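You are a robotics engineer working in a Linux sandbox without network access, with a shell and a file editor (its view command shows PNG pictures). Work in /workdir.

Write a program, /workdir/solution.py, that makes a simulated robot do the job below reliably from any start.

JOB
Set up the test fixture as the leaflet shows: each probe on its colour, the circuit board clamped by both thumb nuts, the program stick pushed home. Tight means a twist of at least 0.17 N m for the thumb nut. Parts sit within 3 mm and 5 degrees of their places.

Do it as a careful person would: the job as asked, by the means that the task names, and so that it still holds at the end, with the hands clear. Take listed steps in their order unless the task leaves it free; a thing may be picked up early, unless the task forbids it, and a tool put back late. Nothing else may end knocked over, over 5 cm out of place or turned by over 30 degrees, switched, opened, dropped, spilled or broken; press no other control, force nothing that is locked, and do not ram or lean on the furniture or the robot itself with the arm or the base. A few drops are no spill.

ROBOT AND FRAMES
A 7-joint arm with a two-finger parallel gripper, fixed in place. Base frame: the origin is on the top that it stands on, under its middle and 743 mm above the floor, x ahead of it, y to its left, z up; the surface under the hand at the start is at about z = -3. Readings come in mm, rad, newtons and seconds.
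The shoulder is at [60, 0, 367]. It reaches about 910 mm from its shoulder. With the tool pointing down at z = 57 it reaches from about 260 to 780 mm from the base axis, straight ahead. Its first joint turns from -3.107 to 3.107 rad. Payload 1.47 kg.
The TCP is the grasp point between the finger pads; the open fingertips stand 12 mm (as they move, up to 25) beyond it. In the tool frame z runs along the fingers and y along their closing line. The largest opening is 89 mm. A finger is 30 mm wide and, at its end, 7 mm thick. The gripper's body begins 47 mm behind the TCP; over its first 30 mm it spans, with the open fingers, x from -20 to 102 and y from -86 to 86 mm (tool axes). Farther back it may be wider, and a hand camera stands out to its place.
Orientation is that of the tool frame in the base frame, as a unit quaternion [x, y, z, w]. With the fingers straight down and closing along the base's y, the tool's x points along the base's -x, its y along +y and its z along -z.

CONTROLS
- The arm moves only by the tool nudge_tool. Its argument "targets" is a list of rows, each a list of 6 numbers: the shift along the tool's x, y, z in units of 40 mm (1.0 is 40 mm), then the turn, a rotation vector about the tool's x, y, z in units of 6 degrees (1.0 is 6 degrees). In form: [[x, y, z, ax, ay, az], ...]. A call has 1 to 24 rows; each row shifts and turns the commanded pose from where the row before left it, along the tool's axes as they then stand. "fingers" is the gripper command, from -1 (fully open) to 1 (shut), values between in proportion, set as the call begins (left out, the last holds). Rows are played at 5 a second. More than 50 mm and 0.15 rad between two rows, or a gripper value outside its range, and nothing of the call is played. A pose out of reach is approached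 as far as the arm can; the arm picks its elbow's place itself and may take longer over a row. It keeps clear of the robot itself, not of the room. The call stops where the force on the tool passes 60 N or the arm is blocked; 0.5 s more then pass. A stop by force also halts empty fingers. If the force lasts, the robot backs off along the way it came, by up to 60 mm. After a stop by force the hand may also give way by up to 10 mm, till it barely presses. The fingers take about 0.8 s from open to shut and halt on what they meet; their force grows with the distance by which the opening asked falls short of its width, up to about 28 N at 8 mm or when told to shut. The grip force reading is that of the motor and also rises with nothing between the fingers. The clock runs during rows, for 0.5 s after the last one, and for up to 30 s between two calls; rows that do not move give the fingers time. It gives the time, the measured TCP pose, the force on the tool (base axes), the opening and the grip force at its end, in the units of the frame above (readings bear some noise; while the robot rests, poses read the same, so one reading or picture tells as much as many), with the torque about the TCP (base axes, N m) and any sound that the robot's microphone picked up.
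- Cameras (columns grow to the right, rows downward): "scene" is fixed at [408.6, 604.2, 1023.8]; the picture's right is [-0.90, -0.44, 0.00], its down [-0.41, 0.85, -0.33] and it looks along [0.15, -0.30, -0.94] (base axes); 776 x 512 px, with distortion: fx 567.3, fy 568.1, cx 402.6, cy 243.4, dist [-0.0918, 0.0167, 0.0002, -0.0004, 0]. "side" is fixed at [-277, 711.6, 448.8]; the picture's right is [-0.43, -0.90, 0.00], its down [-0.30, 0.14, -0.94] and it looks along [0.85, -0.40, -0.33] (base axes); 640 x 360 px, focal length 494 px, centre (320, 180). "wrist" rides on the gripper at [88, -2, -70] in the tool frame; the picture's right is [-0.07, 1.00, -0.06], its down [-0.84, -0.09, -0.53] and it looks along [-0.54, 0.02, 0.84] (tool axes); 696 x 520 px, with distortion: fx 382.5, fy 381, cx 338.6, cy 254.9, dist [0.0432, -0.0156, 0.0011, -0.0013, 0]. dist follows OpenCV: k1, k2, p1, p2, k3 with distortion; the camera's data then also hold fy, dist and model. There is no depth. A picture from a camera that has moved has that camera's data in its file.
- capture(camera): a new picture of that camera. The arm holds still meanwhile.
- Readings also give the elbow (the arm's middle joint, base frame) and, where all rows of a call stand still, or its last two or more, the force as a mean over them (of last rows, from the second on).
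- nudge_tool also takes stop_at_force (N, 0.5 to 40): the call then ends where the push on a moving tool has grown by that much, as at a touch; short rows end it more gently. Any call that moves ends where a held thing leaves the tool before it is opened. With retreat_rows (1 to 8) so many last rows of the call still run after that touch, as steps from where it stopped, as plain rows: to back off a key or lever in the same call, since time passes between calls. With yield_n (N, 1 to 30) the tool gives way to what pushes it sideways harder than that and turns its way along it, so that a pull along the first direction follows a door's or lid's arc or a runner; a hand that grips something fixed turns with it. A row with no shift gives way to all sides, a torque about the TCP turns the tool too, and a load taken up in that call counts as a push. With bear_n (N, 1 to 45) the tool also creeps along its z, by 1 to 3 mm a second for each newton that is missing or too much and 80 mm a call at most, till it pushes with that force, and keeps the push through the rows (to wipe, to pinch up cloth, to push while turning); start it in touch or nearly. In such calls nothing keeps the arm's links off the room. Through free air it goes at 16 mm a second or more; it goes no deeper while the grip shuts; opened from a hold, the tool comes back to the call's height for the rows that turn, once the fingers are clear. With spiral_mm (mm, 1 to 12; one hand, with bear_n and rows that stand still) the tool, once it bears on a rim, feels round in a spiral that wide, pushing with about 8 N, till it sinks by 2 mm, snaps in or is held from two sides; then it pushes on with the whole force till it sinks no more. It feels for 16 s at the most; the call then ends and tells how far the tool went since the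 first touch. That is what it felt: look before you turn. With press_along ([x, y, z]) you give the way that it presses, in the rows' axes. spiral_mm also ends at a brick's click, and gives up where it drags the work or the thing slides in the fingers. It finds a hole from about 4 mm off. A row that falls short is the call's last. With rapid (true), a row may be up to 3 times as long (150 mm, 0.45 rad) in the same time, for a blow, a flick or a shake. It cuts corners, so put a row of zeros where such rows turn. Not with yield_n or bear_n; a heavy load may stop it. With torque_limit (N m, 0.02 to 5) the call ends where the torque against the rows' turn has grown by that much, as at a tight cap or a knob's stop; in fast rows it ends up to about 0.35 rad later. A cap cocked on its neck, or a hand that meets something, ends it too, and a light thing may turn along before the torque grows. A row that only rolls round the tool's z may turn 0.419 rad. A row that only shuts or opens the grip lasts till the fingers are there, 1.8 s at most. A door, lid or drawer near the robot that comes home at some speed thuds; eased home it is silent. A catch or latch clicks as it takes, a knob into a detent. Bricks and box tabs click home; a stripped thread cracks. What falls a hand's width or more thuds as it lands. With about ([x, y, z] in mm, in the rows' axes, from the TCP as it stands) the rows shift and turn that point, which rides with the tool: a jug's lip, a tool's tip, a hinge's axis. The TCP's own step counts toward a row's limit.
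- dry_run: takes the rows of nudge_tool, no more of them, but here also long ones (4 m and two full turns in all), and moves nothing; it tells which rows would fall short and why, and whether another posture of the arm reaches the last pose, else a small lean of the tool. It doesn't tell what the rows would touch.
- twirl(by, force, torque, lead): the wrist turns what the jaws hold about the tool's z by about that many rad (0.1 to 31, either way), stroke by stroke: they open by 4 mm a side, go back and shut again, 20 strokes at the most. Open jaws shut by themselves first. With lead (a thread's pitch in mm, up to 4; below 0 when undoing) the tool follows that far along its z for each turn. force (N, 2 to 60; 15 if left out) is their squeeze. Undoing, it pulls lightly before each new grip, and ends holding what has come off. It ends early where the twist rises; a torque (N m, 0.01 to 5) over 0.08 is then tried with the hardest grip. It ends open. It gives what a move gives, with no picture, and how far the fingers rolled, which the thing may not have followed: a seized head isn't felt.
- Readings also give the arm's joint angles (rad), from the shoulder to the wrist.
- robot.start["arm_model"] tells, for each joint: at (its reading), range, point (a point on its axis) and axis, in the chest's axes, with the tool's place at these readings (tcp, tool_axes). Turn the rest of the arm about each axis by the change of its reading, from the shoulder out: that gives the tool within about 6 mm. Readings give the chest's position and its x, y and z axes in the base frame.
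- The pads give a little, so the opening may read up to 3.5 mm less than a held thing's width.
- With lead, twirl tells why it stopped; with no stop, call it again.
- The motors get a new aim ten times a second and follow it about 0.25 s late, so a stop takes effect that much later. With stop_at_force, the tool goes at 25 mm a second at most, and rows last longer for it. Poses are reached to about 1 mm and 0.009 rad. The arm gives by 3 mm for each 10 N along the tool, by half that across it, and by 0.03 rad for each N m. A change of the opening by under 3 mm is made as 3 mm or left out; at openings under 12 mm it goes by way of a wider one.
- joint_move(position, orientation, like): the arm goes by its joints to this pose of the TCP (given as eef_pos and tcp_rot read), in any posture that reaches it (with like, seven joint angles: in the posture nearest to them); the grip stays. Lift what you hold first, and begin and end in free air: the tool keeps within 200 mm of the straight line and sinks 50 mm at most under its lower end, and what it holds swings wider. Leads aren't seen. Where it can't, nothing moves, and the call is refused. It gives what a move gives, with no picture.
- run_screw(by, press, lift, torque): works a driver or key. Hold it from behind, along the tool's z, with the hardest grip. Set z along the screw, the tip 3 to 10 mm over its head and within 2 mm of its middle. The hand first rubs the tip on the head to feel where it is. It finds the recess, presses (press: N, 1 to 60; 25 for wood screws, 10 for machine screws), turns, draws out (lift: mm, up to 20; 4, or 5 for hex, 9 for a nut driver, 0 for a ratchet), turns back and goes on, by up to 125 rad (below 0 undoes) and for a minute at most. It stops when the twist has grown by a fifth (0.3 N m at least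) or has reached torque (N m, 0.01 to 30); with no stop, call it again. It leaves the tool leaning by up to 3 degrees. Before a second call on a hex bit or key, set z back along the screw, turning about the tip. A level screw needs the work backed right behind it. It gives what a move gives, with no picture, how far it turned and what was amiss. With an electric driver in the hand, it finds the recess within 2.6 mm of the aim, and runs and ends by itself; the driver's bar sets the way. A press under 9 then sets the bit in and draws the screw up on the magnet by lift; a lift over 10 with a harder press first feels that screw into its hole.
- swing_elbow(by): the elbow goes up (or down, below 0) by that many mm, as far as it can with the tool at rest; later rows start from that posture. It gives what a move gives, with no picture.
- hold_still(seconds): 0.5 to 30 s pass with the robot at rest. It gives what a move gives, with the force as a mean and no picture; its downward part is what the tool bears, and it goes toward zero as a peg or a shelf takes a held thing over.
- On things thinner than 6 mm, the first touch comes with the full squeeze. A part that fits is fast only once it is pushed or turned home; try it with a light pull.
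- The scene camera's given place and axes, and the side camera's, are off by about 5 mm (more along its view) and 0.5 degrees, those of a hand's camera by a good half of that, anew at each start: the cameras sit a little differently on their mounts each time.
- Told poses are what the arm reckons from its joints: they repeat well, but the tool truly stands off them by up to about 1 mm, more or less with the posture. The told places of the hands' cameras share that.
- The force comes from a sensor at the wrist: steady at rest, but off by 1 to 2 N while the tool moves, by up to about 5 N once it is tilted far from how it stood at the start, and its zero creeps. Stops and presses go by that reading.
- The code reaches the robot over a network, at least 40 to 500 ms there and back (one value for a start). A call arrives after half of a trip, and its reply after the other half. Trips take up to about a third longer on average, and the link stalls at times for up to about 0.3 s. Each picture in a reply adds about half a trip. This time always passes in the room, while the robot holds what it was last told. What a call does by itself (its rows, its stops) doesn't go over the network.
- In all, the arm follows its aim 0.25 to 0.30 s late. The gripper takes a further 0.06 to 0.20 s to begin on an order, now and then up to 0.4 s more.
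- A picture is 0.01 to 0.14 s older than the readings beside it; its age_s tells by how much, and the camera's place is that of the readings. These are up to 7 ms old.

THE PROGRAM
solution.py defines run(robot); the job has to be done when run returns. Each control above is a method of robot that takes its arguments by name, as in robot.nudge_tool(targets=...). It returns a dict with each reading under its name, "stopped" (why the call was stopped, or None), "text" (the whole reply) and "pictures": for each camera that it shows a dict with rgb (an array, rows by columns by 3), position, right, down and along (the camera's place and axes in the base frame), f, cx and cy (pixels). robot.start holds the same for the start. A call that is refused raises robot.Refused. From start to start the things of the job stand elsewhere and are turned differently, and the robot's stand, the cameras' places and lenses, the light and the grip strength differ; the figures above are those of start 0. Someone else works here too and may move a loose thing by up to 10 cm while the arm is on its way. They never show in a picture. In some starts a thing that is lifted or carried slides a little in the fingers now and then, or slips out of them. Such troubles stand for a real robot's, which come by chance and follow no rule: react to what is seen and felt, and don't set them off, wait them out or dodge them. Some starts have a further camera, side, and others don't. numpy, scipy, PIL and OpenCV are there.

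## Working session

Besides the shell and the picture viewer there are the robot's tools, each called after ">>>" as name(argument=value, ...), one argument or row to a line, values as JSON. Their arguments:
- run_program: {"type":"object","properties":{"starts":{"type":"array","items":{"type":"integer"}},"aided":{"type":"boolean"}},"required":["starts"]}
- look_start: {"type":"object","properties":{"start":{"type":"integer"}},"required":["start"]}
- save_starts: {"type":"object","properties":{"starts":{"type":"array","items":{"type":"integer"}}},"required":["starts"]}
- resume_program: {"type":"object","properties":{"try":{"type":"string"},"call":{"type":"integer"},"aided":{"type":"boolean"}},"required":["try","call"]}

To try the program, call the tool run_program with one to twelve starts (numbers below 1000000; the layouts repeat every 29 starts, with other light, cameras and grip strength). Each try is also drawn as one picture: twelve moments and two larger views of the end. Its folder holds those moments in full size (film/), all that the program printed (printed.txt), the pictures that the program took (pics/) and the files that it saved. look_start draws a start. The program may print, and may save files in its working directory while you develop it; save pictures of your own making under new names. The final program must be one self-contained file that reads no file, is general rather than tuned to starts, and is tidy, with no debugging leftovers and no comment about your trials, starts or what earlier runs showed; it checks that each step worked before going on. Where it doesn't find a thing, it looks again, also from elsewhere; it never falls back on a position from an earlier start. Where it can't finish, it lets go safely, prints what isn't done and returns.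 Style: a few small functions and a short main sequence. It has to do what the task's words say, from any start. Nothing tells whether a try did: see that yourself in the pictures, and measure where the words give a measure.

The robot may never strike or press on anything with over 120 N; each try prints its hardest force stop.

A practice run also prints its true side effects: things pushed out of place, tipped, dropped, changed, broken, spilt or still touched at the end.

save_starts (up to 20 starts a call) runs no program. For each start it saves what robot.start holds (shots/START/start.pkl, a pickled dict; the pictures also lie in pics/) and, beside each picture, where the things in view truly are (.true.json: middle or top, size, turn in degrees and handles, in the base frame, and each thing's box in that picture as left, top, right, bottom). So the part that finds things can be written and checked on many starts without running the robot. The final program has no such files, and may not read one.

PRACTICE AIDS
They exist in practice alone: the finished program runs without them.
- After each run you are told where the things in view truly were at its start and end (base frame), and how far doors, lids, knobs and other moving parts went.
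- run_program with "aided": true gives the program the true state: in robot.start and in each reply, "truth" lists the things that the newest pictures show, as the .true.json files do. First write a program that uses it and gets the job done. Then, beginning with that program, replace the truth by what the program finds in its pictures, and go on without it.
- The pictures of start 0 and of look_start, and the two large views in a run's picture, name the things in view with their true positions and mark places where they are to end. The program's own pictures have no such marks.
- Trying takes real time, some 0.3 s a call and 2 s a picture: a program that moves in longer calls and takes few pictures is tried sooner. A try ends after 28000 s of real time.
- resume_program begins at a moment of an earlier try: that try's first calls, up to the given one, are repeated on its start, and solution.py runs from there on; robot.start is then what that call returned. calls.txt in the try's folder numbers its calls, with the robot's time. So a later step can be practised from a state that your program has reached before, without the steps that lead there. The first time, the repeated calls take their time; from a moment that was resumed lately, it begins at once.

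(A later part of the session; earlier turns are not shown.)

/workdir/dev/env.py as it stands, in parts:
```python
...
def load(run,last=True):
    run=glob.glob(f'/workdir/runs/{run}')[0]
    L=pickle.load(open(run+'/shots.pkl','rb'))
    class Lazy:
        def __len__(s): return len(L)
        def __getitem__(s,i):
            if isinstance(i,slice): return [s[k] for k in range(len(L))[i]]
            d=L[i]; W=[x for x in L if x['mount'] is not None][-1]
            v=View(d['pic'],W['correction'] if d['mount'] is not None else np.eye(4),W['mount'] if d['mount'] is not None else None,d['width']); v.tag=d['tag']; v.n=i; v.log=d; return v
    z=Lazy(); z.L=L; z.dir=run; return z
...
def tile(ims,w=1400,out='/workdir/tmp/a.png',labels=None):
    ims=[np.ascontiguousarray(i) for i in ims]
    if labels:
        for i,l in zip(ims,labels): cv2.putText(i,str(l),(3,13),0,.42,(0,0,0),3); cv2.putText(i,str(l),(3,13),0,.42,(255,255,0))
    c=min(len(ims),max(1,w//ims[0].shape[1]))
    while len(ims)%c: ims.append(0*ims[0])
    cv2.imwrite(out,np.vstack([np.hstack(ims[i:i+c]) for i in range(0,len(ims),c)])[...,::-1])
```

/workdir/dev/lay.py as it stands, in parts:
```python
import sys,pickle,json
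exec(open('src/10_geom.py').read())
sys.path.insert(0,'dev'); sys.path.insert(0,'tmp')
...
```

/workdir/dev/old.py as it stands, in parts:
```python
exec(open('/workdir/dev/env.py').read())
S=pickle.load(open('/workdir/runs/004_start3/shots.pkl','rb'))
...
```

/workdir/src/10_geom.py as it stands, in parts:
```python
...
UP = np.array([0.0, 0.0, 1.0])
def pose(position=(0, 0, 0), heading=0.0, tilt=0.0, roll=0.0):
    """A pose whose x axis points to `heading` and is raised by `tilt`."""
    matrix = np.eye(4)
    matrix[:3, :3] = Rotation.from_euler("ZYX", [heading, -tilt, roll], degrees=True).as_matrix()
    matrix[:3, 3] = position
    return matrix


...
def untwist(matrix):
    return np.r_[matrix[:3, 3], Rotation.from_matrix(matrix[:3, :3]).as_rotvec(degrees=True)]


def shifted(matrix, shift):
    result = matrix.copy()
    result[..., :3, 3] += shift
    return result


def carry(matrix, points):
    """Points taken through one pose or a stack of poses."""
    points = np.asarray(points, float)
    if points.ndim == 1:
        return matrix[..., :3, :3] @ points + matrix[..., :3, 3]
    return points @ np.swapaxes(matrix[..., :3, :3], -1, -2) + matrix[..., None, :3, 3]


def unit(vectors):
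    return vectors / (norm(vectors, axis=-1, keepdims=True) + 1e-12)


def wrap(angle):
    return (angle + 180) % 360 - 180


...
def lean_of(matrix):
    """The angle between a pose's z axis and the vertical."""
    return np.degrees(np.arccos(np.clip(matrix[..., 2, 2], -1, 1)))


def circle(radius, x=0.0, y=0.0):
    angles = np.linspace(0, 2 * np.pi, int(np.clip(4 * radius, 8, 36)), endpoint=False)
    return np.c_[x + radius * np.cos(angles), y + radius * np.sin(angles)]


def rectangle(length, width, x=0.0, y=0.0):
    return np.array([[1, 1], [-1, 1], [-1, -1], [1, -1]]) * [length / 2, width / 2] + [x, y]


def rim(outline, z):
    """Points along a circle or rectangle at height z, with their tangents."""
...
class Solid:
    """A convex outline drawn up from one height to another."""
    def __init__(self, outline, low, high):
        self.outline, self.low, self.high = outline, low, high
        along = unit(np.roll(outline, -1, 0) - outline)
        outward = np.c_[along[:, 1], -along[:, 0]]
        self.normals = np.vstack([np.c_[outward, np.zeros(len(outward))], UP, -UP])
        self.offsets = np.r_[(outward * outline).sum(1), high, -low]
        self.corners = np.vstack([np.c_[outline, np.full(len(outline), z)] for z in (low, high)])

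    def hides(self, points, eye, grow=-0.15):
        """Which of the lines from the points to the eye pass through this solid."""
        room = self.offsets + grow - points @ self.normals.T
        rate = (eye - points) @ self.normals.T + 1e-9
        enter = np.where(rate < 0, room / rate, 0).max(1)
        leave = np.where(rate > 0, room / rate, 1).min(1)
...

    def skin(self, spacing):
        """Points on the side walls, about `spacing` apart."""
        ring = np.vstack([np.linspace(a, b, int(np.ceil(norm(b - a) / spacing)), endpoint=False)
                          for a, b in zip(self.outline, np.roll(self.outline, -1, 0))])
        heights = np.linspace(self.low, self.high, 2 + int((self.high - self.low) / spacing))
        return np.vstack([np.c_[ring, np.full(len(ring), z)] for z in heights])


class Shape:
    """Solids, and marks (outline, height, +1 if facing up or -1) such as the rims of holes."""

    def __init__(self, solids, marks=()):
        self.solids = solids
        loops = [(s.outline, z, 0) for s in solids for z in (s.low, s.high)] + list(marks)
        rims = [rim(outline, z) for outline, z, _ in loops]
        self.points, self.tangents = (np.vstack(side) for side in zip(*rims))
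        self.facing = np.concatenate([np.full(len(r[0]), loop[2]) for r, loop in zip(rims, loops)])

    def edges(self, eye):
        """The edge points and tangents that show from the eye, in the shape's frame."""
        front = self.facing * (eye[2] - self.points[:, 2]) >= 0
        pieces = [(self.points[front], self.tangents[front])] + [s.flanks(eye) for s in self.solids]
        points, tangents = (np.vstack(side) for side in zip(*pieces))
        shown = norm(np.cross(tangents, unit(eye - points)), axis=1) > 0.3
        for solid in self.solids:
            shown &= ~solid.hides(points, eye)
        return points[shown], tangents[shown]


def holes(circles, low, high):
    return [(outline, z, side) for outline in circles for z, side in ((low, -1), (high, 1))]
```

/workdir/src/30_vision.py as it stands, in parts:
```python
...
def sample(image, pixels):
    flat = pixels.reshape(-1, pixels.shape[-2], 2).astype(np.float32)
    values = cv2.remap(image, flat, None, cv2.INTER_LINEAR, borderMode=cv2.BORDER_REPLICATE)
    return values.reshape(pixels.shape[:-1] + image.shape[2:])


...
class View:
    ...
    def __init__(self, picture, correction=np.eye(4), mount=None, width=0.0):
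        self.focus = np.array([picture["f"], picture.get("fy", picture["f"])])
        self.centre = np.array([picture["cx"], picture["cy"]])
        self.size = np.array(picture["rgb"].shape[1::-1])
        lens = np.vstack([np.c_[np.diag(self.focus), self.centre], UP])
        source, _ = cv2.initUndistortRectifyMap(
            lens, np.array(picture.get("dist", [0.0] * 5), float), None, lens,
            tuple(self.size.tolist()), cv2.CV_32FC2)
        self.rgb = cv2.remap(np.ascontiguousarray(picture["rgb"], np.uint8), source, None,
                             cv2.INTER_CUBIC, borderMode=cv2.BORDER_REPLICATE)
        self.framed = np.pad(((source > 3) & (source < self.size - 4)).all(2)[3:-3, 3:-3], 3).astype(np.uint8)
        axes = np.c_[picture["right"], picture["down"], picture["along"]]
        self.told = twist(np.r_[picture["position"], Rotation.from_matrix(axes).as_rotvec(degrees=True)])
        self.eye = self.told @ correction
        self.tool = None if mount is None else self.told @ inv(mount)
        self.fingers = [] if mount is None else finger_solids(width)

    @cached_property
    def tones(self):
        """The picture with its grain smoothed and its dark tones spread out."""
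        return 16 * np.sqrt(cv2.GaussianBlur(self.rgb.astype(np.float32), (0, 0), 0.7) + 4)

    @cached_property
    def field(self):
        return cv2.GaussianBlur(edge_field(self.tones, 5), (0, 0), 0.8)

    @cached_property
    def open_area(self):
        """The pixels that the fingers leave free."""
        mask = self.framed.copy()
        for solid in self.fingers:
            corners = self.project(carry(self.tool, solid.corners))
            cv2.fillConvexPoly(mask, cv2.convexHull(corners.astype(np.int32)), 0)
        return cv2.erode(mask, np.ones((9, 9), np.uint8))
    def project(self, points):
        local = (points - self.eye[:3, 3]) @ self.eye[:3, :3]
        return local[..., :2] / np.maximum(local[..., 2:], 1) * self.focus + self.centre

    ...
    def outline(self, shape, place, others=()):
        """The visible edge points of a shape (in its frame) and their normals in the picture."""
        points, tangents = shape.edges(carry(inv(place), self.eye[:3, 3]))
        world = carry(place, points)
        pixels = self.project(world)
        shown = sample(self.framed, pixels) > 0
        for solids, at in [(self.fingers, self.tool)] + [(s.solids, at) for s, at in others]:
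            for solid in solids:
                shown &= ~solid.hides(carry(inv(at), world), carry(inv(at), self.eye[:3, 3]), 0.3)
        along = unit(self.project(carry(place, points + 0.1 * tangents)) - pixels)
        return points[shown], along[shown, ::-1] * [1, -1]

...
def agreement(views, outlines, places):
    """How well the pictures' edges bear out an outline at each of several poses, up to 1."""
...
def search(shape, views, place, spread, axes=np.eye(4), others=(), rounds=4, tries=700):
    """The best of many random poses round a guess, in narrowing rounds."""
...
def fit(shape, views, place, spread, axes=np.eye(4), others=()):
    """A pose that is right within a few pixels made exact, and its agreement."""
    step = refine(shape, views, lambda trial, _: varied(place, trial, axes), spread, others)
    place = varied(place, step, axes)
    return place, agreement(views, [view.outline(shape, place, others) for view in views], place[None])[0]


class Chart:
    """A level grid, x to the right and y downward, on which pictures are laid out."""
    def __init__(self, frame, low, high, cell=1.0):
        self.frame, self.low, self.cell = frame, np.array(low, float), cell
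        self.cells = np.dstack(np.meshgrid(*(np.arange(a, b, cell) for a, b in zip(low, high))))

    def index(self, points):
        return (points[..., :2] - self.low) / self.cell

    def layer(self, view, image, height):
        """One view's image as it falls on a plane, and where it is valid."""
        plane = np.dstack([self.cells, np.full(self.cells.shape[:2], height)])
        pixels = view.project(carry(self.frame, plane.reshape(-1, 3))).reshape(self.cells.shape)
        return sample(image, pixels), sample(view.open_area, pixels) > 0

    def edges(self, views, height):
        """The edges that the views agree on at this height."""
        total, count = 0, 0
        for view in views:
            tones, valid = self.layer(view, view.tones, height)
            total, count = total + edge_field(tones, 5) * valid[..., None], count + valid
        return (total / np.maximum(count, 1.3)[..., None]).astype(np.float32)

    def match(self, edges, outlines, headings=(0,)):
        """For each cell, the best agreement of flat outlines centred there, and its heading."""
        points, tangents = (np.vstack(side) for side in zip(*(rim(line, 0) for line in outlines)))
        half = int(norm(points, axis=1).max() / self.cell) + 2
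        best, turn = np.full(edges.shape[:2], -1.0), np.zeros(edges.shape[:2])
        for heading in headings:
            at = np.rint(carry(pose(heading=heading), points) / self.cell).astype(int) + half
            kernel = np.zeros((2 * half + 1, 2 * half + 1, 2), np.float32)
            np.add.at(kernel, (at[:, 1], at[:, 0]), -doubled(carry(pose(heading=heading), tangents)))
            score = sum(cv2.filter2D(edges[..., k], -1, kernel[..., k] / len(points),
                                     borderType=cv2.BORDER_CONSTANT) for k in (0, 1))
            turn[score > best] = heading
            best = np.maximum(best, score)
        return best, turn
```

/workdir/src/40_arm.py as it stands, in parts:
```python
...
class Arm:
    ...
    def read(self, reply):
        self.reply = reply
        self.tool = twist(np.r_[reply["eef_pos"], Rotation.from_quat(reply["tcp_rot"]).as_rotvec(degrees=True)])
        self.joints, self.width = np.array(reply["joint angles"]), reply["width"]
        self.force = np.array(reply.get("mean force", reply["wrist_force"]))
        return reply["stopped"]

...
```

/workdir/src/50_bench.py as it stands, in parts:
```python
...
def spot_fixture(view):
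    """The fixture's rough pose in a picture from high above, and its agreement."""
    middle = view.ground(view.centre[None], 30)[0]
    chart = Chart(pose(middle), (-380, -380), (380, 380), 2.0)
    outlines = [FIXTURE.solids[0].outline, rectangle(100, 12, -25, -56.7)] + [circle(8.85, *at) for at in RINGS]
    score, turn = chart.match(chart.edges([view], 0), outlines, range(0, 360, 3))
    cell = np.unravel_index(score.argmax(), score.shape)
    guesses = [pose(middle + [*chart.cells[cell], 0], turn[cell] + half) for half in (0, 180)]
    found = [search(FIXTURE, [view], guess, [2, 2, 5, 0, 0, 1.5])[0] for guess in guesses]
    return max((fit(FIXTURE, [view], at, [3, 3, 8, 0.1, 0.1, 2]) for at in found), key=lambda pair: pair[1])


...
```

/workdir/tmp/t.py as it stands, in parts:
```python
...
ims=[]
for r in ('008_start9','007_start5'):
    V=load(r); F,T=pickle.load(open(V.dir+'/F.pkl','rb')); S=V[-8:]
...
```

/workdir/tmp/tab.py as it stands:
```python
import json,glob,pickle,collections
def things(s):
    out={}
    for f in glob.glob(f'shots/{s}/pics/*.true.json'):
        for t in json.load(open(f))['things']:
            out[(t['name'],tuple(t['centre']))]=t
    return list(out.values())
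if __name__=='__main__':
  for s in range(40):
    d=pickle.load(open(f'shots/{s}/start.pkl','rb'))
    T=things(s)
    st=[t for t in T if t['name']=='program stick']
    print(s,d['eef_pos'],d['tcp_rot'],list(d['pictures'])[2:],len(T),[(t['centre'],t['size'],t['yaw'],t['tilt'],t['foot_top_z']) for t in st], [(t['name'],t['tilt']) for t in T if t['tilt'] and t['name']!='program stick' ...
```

View /workdir/tmp/a.png

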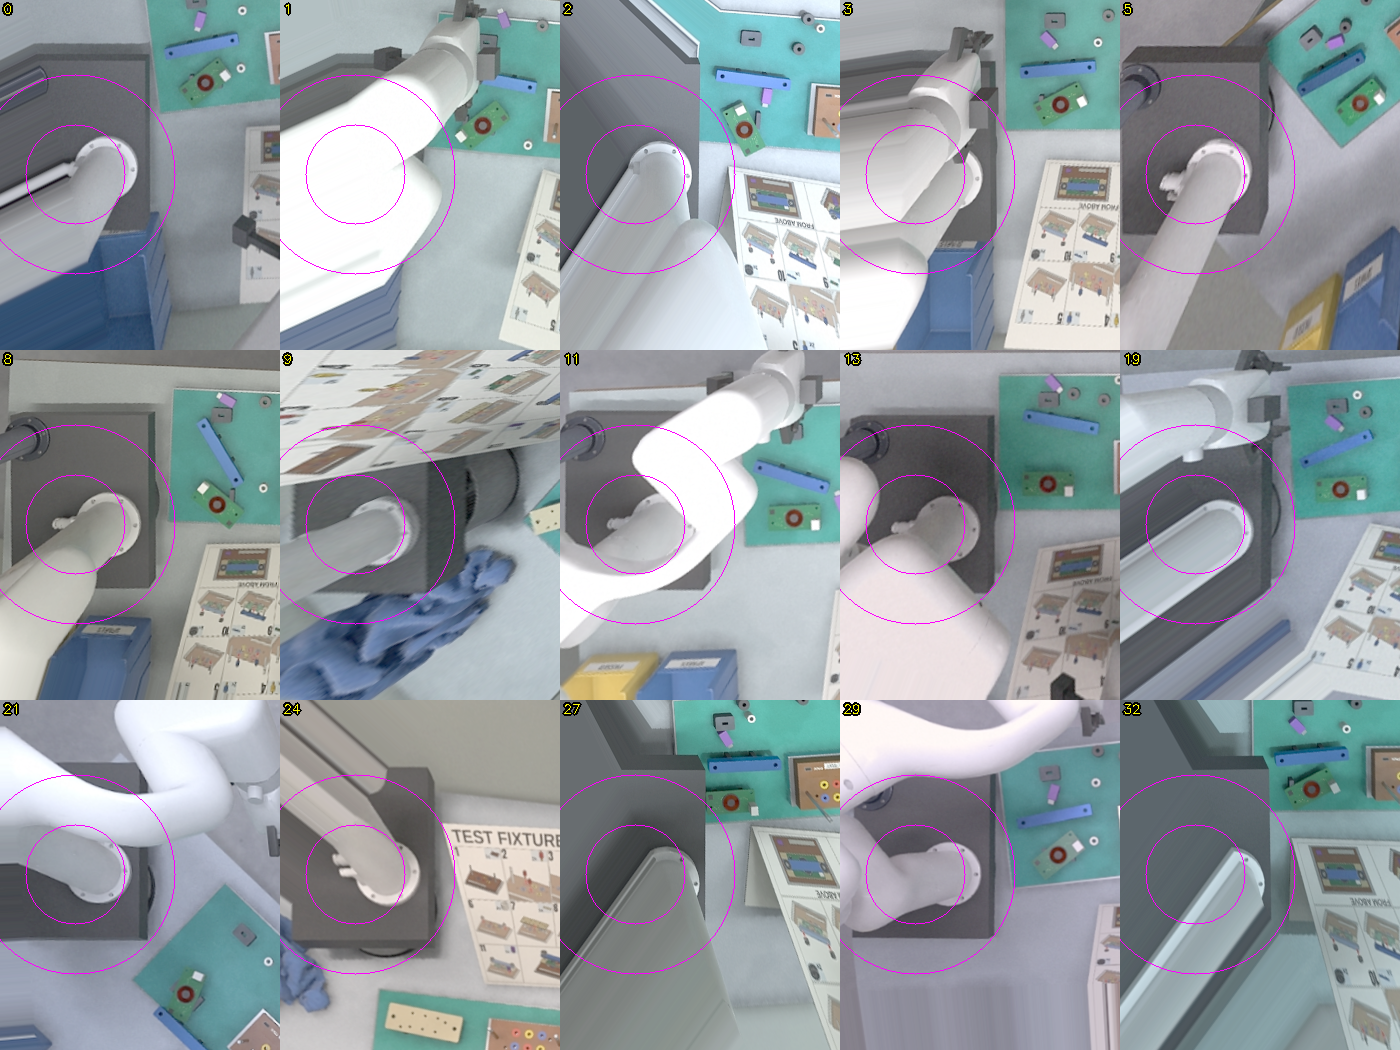

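```bash
cd /workdir && python - <<'E'
import sys; sys.path.insert(0,'tmp')
from tab import things
print([(t['name'],t['foot_top_z']) for t in things(22)])
import re
p='src/10_geom.py'; s=open(p).read()
old=s[s.index('    def skin(self, spacing):'):s.index('class Shape:')]
new='''    def skin(self, spacing):
        """Points on the walls and the upper end, about `spacing` apart."""
        ring = np.vstack([np.linspace(a, b, int(np.ceil(norm(b - a) / spacing)), endpoint=False)
                          for a, b in zip(self.outline, np.roll(self.outline, -1, 0))])
        layers = [(1, z) for z in np.linspace(self.low, self.high, 2 + int(self.size[2] / spacing))]
        layers += [(scale, self.high) for scale in np.arange(1, 0, -2 * spacing / min(self.size[:2]))[1:]]
        return np.vstack([np.c_[self.centre[:2] + scale * (ring - self.centre[:2]), np.full(len(ring), z)]
                          for scale, z in layers])


'''
s=s.replace(old,new)
s=s.replace('''for z in (low, high)])

    def hides''','''for z in (low, high)])
        self.centre, self.size = self.corners.mean(0), np.ptp(self.corners, axis=0)

    def holds(self, point, grow):
        return (self.normals @ point < self.offsets + grow).all()

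    def hides''')
s=s.replace('''        self.solids = solids
''','''        self.solids, self.body = solids, solids[0]
        self.corners = np.vstack([solid.corners for solid in solids])
''')
s=s.replace("int(np.clip(4 * radius, 8, 36))","4 * int(np.clip(radius + 0.5, 2, 9))")
open(p,'w').write(s)
E
cat > src/20_parts.py <<'E'
# ---------------------------------------------------------------- the kit

MAT, TABLE = -24.0, -36.0           # heights in the fixture's frame
RACK = MAT + 14
STUDS, STUD_TOP = [(-68, 0), (68, 0)], 57.0
RINGS = [(x, y) for y in (15, -15) for x in (-28, 0, 28)]
PIN_HOLES = [(-48, -19), (46, 9)]
SOCKET = (62, -53)

FIXTURE = Shape(
    [Solid(rectangle(170, 106, 0, -13.7), -16, 0), Solid(rectangle(190, 116, 0, -13.7), MAT, -16)]
    + [Solid(circle(4, *stud), 0, STUD_TOP) for stud in STUDS],
    [(outline, 0, 1) for outline in [circle(8.85, *ring) for ring in RINGS]
     + [rectangle(100, 12, -25, -56.7), rectangle(14.6, 7.1, *SOCKET)]])


@dataclass(eq=False)
class Kind:
    """A kind of part. Its frame has z up as it sits in the fixture, and the jaws close along y."""
    name: str
    shape: Shape
    colour: tuple           # hue, its tolerance, least and greatest saturation
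    symmetry: int           # how many equal turns about z leave it the same
    entry: float            # height over its seat at which it meets its guides
    drop: float             # height over its seat from which it may be let go
    lows: tuple             # heights in its frame down to which the fingers may reach, best first

    @property
    def width(self):
        return self.shape.body.size[1]

    @cached_property
    def turns(self):
        return np.array([pose(heading=360 * k / self.symmetry) for k in range(self.symmetry)])


def peg(name, colour, radius, top):
    solids = [Solid(circle(5.9), 0, 11.5), Solid(circle(3), -12, 0), Solid(circle(radius), 11.5, top)]
    return Kind(name, Shape(solids), colour, 36, 12, 8, (2, 4, -3, -6))


GREY, MAT_GREEN = (0, 180, 0, 0.33), (165, 28, 0.25, 1)
RED = peg("red probe", (358, 24, 0.3, 1), 1.5, 17.7)
YELLOW = peg("yellow probe", (50, 24, 0.3, 1), 1.5, 17.7)
BLUE = peg("blue probe", (218, 24, 0.3, 1), 1.5, 17.7)
PIN = peg("locating pin", GREY, 2.35, 25)
SLEEVE = Kind("spacer sleeve", Shape([Solid(circle(9), 0, 14)], holes([circle(4.55)], 0, 14)),
              GREY, 36, STUD_TOP, 35, (2.5, 6, -8, -16))
PLATE = Kind("carrier plate",
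             Shape([Solid(rectangle(162, 56), 0, 5)],
                   holes([circle(4.55, *at) for at in STUDS] + [circle(3.05, *at) for at in PIN_HOLES]
                         + [circle(2.85, *at) for at in RINGS], 0, 5)),
             (50, 180, 0, 0.5), 1, STUD_TOP - 14, 0, (-7, -3, 0.7))
BOARD = Kind("circuit board",
             Shape([Solid(rectangle(112, 52), 0, 1.6), Solid(rectangle(16, 20, -46.5, 12.6), 1.6, 12.6)],
                   holes([circle(2.95, *at) for at in PIN_HOLES], 0, 1.6)
                   + [(circle(20.5), 2.2, 1), (circle(18.2), 3.5, 1), (circle(8.6), 3.5, 1),
                      (rectangle(10, 10, 46.5, -14.5), 2.8, 1)]),
             (125, 40, 0.1, 1), 1, 8, 5, (-2.5, 0.3))
BRIDGE = Kind("clamp bridge",
              Shape([Solid(rectangle(162, 24), 16, 26)] + [Solid(rectangle(10, 22, x), 0, 16) for x in (-29, 29)],
                    holes([circle(4.55, *at) for at in STUDS], 16, 26)),
              (215, 25, 0.25, 1), 2, STUD_TOP - 36.6, 0, (7, 12, 17))
NUT = Kind("thumb nut", Shape([Solid(circle(12.8), 0, 15)], holes([circle(4.6)], 0, 15)),
           GREY, 36, 0, 0, (3,))
STICK = Kind("program stick", Shape([Solid(rectangle(11.4, 19.4), 0, 33), Solid(rectangle(4.4, 11.5), -9.6, 0)]),
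             (272, 30, 0.2, 1), 2, 10, 0, (2, 6, 12))


E
cat > src/55_find.py <<'E'
# ---------------------------------------------------------------- finding the parts

def tinted(rgb, colour):
    hue, saturation, _ = cv2.split(cv2.cvtColor(rgb.astype(np.float32), cv2.COLOR_RGB2HSV))
    return (abs(wrap(hue - colour[0])) <= colour[1]) & (saturation >= colour[2]) & (saturation <= colour[3])


def likeness(kind, views, place, others):
    """How well the edges and the colour in the pictures bear out a part at a pose, up to 1."""
    body = kind.shape.body
    inner = carry(place, body.centre + 0.8 * (body.skin(max(body.size) / 6) - body.centre))
    pixels = [view.project(inner) for view in views]
    votes = np.concatenate([tinted(sample(view.smooth, at[None]), kind.colour)[0, sample(view.open_area, at) > 0]
                            for view, at in zip(views, pixels)])
    edges = agreement(views, [view.outline(kind.shape, place, others) for view in views], place[None])[0]
    return edges * min(1, votes.sum() / (0.4 * len(votes) + 1))


def lies(kind):
    """The poses in which a part rests over a floor at height 0, and the floors, most usual first."""
    def resting(turn):
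        return shifted(turn, -carry(turn, kind.shape.corners)[:, 2].min() * UP)

    floors = (MAT, TABLE, RACK, 0)
    if kind in (PLATE, BOARD):
        return [(pose(12 * UP), MAT)] + [(pose(), floor) for floor in floors]
    turns = {BRIDGE: [pose(), pose(roll=90)], STICK: [pose(tilt=90), pose(roll=90)]}.get(kind, [pose(), pose(tilt=90)])
    sunk = [(pose(), RACK), (pose(), 0)] if kind.shape.corners[:, 2].min() < 0 else []
    return sunk[:1] + [(resting(turn), floor) for floor in floors for turn in turns] + sunk[1:]


class Survey:
    """Several views of the bench, laid over one another to find what stands on it."""

    def __init__(self, chart, views):
        self.chart, self.views, self.levels = chart, views, {}

    def edges(self, height):
        height = 2 * round(height / 2)
        if height not in self.levels:
            self.levels[height] = self.chart.edges(self.views, height)
        return self.levels[height]

    def share(self, colour, height):
        """For each cell, the share of the views that show this colour there."""
        layers = [self.chart.layer(view, tinted(view.smooth, colour).astype(np.uint8), height) for view in self.views]
        return sum(shown * valid for shown, valid in layers) / np.maximum(sum(valid for _, valid in layers), 1)

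    def guesses(self, kind, lie, floor, allowed, count):
        """Poses at which a part's outline from above best matches the edges."""
        lie = shifted(lie, -carry(lie, kind.shape.body.centre) * [1, 1, 0])
        points, tangents = kind.shape.edges(carry(inv(lie), 300 * UP))
        points, tangents = carry(lie, points), tangents @ lie[:3, :3].T
        level = floor + np.percentile(points[:, 2], 60)
        headings = [0] if kind.symmetry > 2 and lean_of(lie) < 1 else np.arange(0, 360, 150 / abs(points[:, :2]).max())
        score, turn = self.chart.match(self.edges(level), points, tangents, headings)
        colour = cv2.blur(self.share(kind.colour, level), (int(0.8 * kind.width),) * 2)
        score = score * np.minimum(1, colour / 0.4) * allowed
        peaks = np.argwhere((score == ndimage.maximum_filter(score, 13)) & (score > 0.13))
        for row, column in sorted(peaks, key=lambda cell: -score[tuple(cell)])[:count]:
            yield self.chart.frame @ pose([*self.chart.cells[row, column], floor], turn[row, column]) @ lie

    def find(self, kind, count, floors, others):
        """The poses of up to `count` parts of a kind, apart from the things already known."""
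        found = []
        for lie, floor in lies(kind):
            allowed = ndimage.maximum_filter(floors == floor, 60 if kind in (PLATE, BOARD) else 20)
            for guess in self.guesses(kind, lie, floor, allowed, count + 3):
                views = sorted(self.views, key=lambda view: norm(view.project(guess[:3, 3]) - view.centre))[:4]
                place, _ = search(kind.shape, views, guess, [1, 1, 0.5, 0, 0, 2], others=others, rounds=2, tries=150)
                place, _ = fit(kind.shape, views, place, [2, 2, 0.5, 2, 2, 3], others=others)
                centre = carry(place, kind.shape.body.centre)
                if not any(solid.holds(carry(inv(at), centre), 0.4 * min(kind.shape.body.size))
                           for shape, at in others for solid in shape.solids):
                    found.append((likeness(kind, views, place, others), place, centre))
            found.sort(key=lambda entry: -entry[0])
            found = [entry for rank, entry in enumerate(found)
                     if all(norm(entry[2] - better[2]) > 1.1 * kind.width for better in found[:rank])]
            if sum(score > 0.42 for score, _, _ in found) >= count:
                break
        self.last = found
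        return [place for score, place, _ in found[:count] if score > 0.2]


E
python - <<'E'
p='/workdir/src/30_vision.py'; s=open(p).read()
s=s.replace('''    @cached_property
    def tones(self):
        """The picture with its grain smoothed and its dark tones spread out."""
        return 16 * np.sqrt(cv2.GaussianBlur(self.rgb.astype(np.float32), (0, 0), 0.7) + 4)
''','''    @cached_property
    def smooth(self):
        return cv2.GaussianBlur(self.rgb.astype(np.float32), (0, 0), 0.7)

    @cached_property
    def tones(self):
        """The picture with its dark tones spread out."""
        return 16 * np.sqrt(self.smooth + 4)
''')
old=s[s.index('    def layer(self, view'):s.index('    def edges(self, views')]
s=s.replace(old,'''    def layer(self, view, image, height):
        """One view's image as it falls on a plane, and where it is valid."""
        plane = (inv(view.eye) @ self.frame @ pose([*self.low, height]))[:3, [0, 1, 3]] * [self.cell, self.cell, 1]
        image, valid = (cv2.warpPerspective(source, view.lens @ plane, self.cells.shape[1::-1],
                                            flags=cv2.INTER_LINEAR | cv2.WARP_INVERSE_MAP,
                                            borderMode=cv2.BORDER_REPLICATE) for source in (image, view.open_area))
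        return image, (valid > 0) & (self.index(self.cells) @ plane[2, :2] + plane[2, 2] > 0)

''')
s=s.replace("        lens = np.vstack","        self.lens = np.vstack").replace("            lens, np.array(picture.get(\"dist\", [0.0] * 5), float), None, lens,","            self.lens, np.array(picture.get(\"dist\", [0.0] * 5), float), None, self.lens,")
s=s.replace('''    def match(self, edges, outlines, headings=(0,)):
        """For each cell, the best agreement of flat outlines centred there, and its heading."""
        points, tangents = (np.vstack(side) for side in zip(*(rim(line, 0) for line in outlines)))
''','''    def match(self, edges, points, tangents, headings):
        """For each cell, the best agreement of an outline centred there, and its heading."""
''')
s=s.replace('''        for solids, at in [(self.fingers, self.tool)] + [(s.solids, at) for s, at in others]:
''','''        low, high = pixels.min(0, initial=np.inf), pixels.max(0, initial=-np.inf)
        boxes = [self.project(carry(at, other.corners)) for other, at in others]
        for solids, at in [(self.fingers, self.tool)] + [
                (other.solids, at) for (other, at), box in zip(others, boxes)
                if (box.min(0) < high).all() and (box.max(0) > low).all()]:
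''')
open(p,'w').write(s)
p='/workdir/src/50_bench.py'; s=open(p).read()
s=s.replace('''    outlines = [FIXTURE.solids[0].outline, rectangle(100, 12, -25, -56.7)] + [circle(8.85, *at) for at in RINGS]
    score, turn = chart.match(chart.edges([view], 0), outlines, range(0, 360, 3))
''','''    top = FIXTURE.points[:, 2] == 0
    score, turn = chart.match(chart.edges([view], 0), FIXTURE.points[top], FIXTURE.tangents[top], range(0, 360, 3))
''')
open(p,'w').write(s)
E
cat > tmp/t1.py <<'E'
exec(open('/workdir/dev/env.py').read())
ims=[]
for r in ('007_start5','008_start9'):
    V=load(r); F,T=pickle.load(open(V.dir+'/F.pkl','rb'))
    t=time.time(); sv=Survey(Chart(F,(-430,-270),(430,200)),V[-8:])
    g=sv.share(MAT_GREEN,MAT); g2=sv.share(MAT_GREEN,RACK-1); print(time.time()-t); t=time.time(); e=sv.edges(TABLE);print(time.time()-t)
    ims+= [np.dstack([g*255]*3).astype(np.uint8)[::-1],np.dstack([g2*255,g2*255,np.clip(-e[...,0],0,1)*255]).astype(np.uint8)[::-1]]
tile([cv2.resize(i,None,fx=.8,fy=.8,interpolation=cv2.INTER_AREA) for i in ims])
E
python tmp/t1.py
```

```text
[('red probe', [14.0, 45.0]), ('yellow probe', [14.0, 45.0]), ('blue probe', [13.0, 45.0]), ('blue probe', [14.0, 45.0]), ('red probe', [14.0, 45.0]), ('yellow probe', [14.0, 45.0]), ('locating pin', [12.0, 51.0]), ('locating pin', [14.0, 53.0]), ('spacer sleeve', [-4.0, 20.0]), ('spacer sleeve', [12.0, 26.0]), ('carrier plate', [24.0, 29.0]), ('circuit board', [24.0, 36.0]), ('clamp bridge', [12.0, 38.0]), ('thumb nut', [12.0, 27.0]), ('thumb nut', [12.0, 27.0]), ('program stick', [15.0, 58.0])]
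0.24956297874450684
0.26081323623657227
0.22791028022766113
0.22114348411560059
```

View /workdir/tmp/a.png

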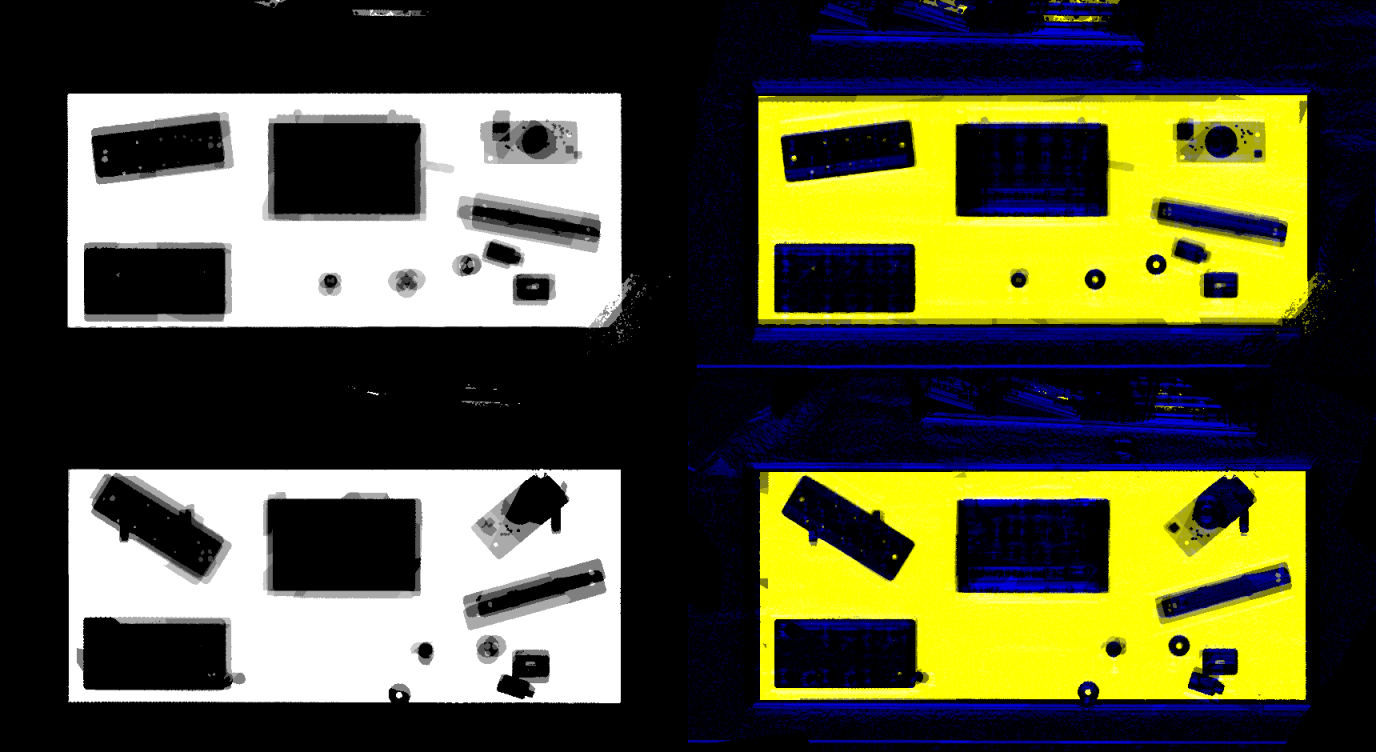

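```bash
cd /workdir && python - <<'E'
p='/workdir/src/20_parts.py'; s=open(p).read()
s=s.replace('''    entry: float            # height over its seat at which it meets its guides
    drop: float             # height over its seat from which it may be let go
    lows: tuple             # heights in its frame down to which the fingers may reach, best first
''','''    entry: float = 0        # height over its seat at which it meets its guides
    drop: float = 0         # height over its seat from which it may be let go
    lows: tuple = ()        # heights in its frame down to which the fingers may reach, best first
    reversible: bool = False
''')
s=s.replace('''        return np.array([pose(heading=360 * k / self.symmetry) for k in range(self.symmetry)])
''','''        flips = [pose()] + [pose(2 * self.shape.body.centre, roll=180)] * self.reversible
        return np.array([flip @ pose(heading=360 * k / self.symmetry) for flip in flips for k in range(self.symmetry)])
''')
s=s.replace("(2.5, 6, -8, -16))","(2.5, 6, -8, -16), True)").replace("GREY, 36, 0, 0, (3,))","GREY, 36, 0, 5, (3, -3), True)")
s=s.rstrip()+'''
PEG_RACK = Kind("rack", Shape([Solid(rectangle(176, 86), 0, RACK - MAT)]), GREY, 2)
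HOLDER = Kind("stick holder", Shape([Solid(rectangle(42, 32), 0, 13)], [(rectangle(14, 6.5), 13, 1)]), GREY, 2)

MAT_SLAB = Shape([Solid(rectangle(691, 291), TABLE, MAT)])
LEAFLET = Shape([Solid(rectangle(460, 200 - 0.4 * z, 0, 100 + 0.2 * z), 0, z + 10) for z in range(0, 350, 10)])
STAND = Shape([Solid(rectangle(275, 360, 10, 50), 0, 100), Solid(circle(175), 0, 20)])


'''
open(p,'w').write(s)
p='/workdir/src/55_find.py'; s=open(p).read()
s=s.rstrip()+'''

    def mat(self):
        """The pose of the mat, from its green patch."""
        green = ndimage.binary_opening(self.share(MAT_GREEN, MAT) > 0.5, iterations=5)
        place, _ = max(self.patches(green), key=lambda patch: patch[1].prod())
        place, _ = search(MAT_SLAB, self.views, place, [4, 4, 0, 0, 0, 0.5])
        return fit(MAT_SLAB, self.views, place, [2, 2, 0.3, 0.03, 0.03, 0.5])[0]

    def leaflet(self):
        """The pose of the leaflet's foot, the first long edge behind the mat, or None."""
        points = np.c_[np.arange(-205, 206, 3), np.zeros((137, 2))]
        score, turn = self.chart.match(self.edges(TABLE), points, unit(points * 0 + [1, 0, 0]), np.arange(-20, 20, 0.4))
        score[self.chart.cells[..., 1] < 104] = 0
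        row = np.argmax(score.max(1) > 0.75 * score.max())
        cell = np.unravel_index(score[:row + 8].argmax(), score.shape)
        self.last = score.max()
        return self.chart.frame @ pose([*self.chart.cells[cell], TABLE], turn[cell]) if score.max() > 0.2 else None

    def clutter(self, mat, known):
        """Low things on the mat that are none of the known ones, such as the rests under the boards."""
        free = ndimage.binary_erosion(self.chart.heights([(MAT_SLAB, mat)]) > TABLE, iterations=8)
        free &= ndimage.maximum_filter(self.chart.heights(known), 3) < MAT + 3
        patches = self.patches(ndimage.binary_opening(free & (self.share(MAT_GREEN, RACK - 2) < 0.2), np.ones((4, 4))))
        return [(Shape([Solid(rectangle(*size), MAT, RACK - 2)]), place) for place, size in patches if size[0] < 70]

    def patches(self, mask):
        """The pose and the size (long side first) of a rectangle round each patch of a mask."""
        for contour in cv2.findContours(mask.astype(np.uint8), cv2.RETR_EXTERNAL, cv2.CHAIN_APPROX_SIMPLE)[0]:
            middle, size, angle = cv2.minAreaRect(contour)
            yield (self.chart.frame @ pose([*(self.chart.low + middle), 0], angle + 90 * (size[1] > size[0])),
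                   np.sort(size)[::-1] + 1)


@dataclass(eq=False)
class Part:
    kind: Kind
    place: np.ndarray


KIT = {PLATE: 1, BOARD: 1, BRIDGE: 1, STICK: 1, NUT: 2, RED: 2, YELLOW: 2, BLUE: 2, SLEEVE: 2, PIN: 2}


class Bench:
    """What stands where: the fixture, the parts on it and off it, and the things round them."""

    def __init__(self, fixture):
        self.fixture, self.chart = fixture, Chart(fixture, (-430, -270), (430, 210))
        self.loose, self.mounted, self.furniture, self.clutter = [], [], [], []
        self.leaflets = [fixture @ pose([x, 105, TABLE]) for x in (-220, 220)]

    def bodies(self, *without):
        """The shapes and poses of all that may hide a part."""
        return (self.furniture + [(FIXTURE, self.fixture)]
                + [(kind.shape, self.fixture @ seat) for kind, seat in self.mounted]
                + [(part.kind.shape, part.place) for part in self.loose if part not in without])

    def terrain(self, *without):
        around = [(STAND, np.eye(4))] + [(LEAFLET, place) for place in self.leaflets]
        return Terrain(self.chart.frame, self.bodies(*without) + self.clutter + around)

    def update(self, views):
        """Finds everything that is not yet on the fixture anew."""
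        survey = Survey(self.chart, views)
        self.loose, self.furniture = [], self.furniture[:1] or [(MAT_SLAB, survey.mat())]
        if len(self.leaflets) > 1 and (leaflet := survey.leaflet()) is not None:
            self.leaflets = [leaflet]
        for kind in (PEG_RACK, HOLDER):
            floors = self.chart.heights(self.bodies())
            self.furniture += [(kind.shape, place) for place in survey.find(kind, 1, floors, self.bodies())]
        floors = self.chart.heights(self.bodies())
        for kind, count in KIT.items():
            count -= sum(kind is other for other, _ in self.mounted)
            if count:
                self.loose += [Part(kind, place) for place in survey.find(kind, count, floors, self.bodies())]
        self.clutter = survey.clutter(self.furniture[0][1], self.bodies())


'''
s=s.replace("ndimage.maximum_filter(floors == floor,","ndimage.maximum_filter(abs(floors - floor) < 2.5,")
s=s.replace('''    floors = (MAT, TABLE, RACK, 0)
''','''    floors = (MAT, TABLE, RACK, 0)
    if not kind.lows:
        return [(pose(), MAT)]
''')
open(p,'w').write(s)
E
cat > dev/det.py <<'E'
exec(open('/workdir/dev/env.py').read())
sys.path.insert(0,'/workdir/tmp'); from tab import things
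import re
LOG={}
_f=Survey.find
def find(s,kind,*a):
    t=time.time(); r=_f(s,kind,*a); LOG[kind.name]=([round(x[0],2) for x in s.last[:a[0]+1]],round(time.time()-t,1)); return r
Survey.find=find
ims=[];lab=[]
for r in [a for a in sys.argv[1:] if a[0]!='-']:
  for d in sorted(glob.glob('/workdir/runs/'+r)):
    r=d.split('/')[-1]; V=load(r); F=pickle.load(open(V.dir+'/F.pkl','rb'))[0]; s=int(r.split('start')[1])
    ids=[i for i in range(len(V)) if 'survey' in V.L[i]['tag']][:8] or list(range(len(V)))[-8:]
    vs=[V[i] for i in ids]; t=time.time(); b=Bench(F); b.update(vs)
    bad=[]; errs=[]
    for th in things(s if s<40 else s%29):
        c=[(norm(carry(p.place,(p.kind.shape.corners.max(0)+p.kind.shape.corners.min(0))/2)-th['centre']),p) for p in b.loose if p.kind.name==th['name']]
        e,p=min(c,key=lambda x:x[0]) if c else (999,None); errs.append(e)
        if e>2.5 or abs(lean_of(p.place)-th['tilt']%180)>8: bad.append((th['name'],round(e,1),th['tilt'],p and round(lean_of(p.place)),carry(inv(F),th['centre']).round()))
    print(r,'t',round(time.time()-t),'bad',bad,'leaf',[(untwist(inv(F)@l)[[0,1,5]].round()) for l in b.leaflets],'furn',[untwist(inv(F)@p)[[0,1,5]].round(1).tolist() for _,p in b.furniture] if '-v' in sys.argv else len(b.furniture))
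    print('   ',' '.join(f"{k.split()[-1 if 'probe' not in k else 0][:4]}:{','.join('%d'%(100*x) for x in v[0])}"+(f'({v[1]})' if '-v' in sys.argv else '') for k,v in LOG.items()))
    pickle.dump(dict(F=F,loose=[(p.kind.name,p.place) for p in b.loose],furn=[p for _,p in b.furniture],leaf=b.leaflets,clutter=[(c.body.size,p) for c,p in b.clutter],cam=V.L[ids[-1]]['mount']@V.L[ids[-1]]['correction']),open(f'/workdir/tmp/bench{s}.pkl','wb'))
    L=[b.chart.layer(v,v.smooth,RACK) for v in vs]; im=sum(a*m[...,None] for a,m in L)/np.maximum(sum(m for a,m in L),1)[...,None]
    im=np.ascontiguousarray((255*(im/255)**.7).astype(np.uint8))
    for col,B in (((255,0,255),b.bodies()),((255,255,0),b.clutter),((255,0,0),[(Shape(LEAFLET.solids[:1]),l) for l in b.leaflets])):
        for sh,T in B:
            for so in sh.solids: cv2.polylines(im,[cv2.convexHull(np.rint(b.chart.index(carry(inv(F)@T,so.corners))).astype(np.int32))],True,col)
    ims.append(cv2.resize(im[::-1],None,fx=.8,fy=.8,interpolation=cv2.INTER_AREA)); lab.append(r)
tile(ims,labels=lab)
E
python - <<'E'
p='/workdir/src/30_vision.py'; s=open(p).read()
s=s.replace('''        self.cells = np.dstack(np.meshgrid(*(np.arange(a, b, cell) for a, b in zip(low, high))))
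''','''        self.ticks = [np.arange(a, b, cell) for a, b in zip(low, high)]

    @cached_property
    def cells(self):
        return np.dstack(np.meshgrid(*self.ticks))
''')
s=s.replace('''    def layer(self, view''','''    def heights(self, bodies):
        """For each cell, the top of the highest body there."""
        tops = np.full([len(ticks) for ticks in self.ticks[::-1]], TABLE, np.float32)
        solids = [carry(inv(self.frame) @ place, solid.corners) for shape, place in bodies for solid in shape.solids]
        for corners in sorted(solids, key=lambda points: points[:, 2].max()):
            hull = cv2.convexHull(np.rint(8 * self.index(corners)).astype(np.int32))
            cv2.fillConvexPoly(tops, hull, corners[:, 2].max(), shift=3)
        return tops

    def layer(self, view''')
open(p,'w').write(s)
E
python dev/det.py 007_start5 008_start9 -v
```

```text
007_start5 t 34 bad [] leaf [array([-63., 150.,  -1.])] furn [[-0.1, -63.2, -179.9], [-234.9, -148.2, 0.0], [-288.6, -9.7, 6.7]]
    rack:62,26(5.4) hold:27,24(1.6) plat:81(6.5) boar:67(3.5) brid:64(6.7) stic:59(2.8) nut:67,66(0.2) red:64,54(0.2) yell:70,64(0.2) blue:62,56(0.2) slee:81,71,25(1.7) pin:57,53(0.3)
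008_start9 t 41 bad [('thumb nut', np.float64(128.2), 0, 2, array([  70., -196.,  -17.]))] leaf [array([ 67., 137.,  -3.])] furn [[0.2, -62.9, 180.0], [-234.7, -147.4, 0.0], [234.9, -158.3, -0.3]]
    rack:59(5.1) hold:56,23(1.5) plat:81(6.8) boar:69(3.4) brid:68(6.5) stic:67,12(2.8) nut:69,44,34(6.5) red:70,68(0.2) yell:73,66(0.2) blue:68,63,2(0.2) slee:83,48,24(2.4) pin:73,68,8(0.3)
```

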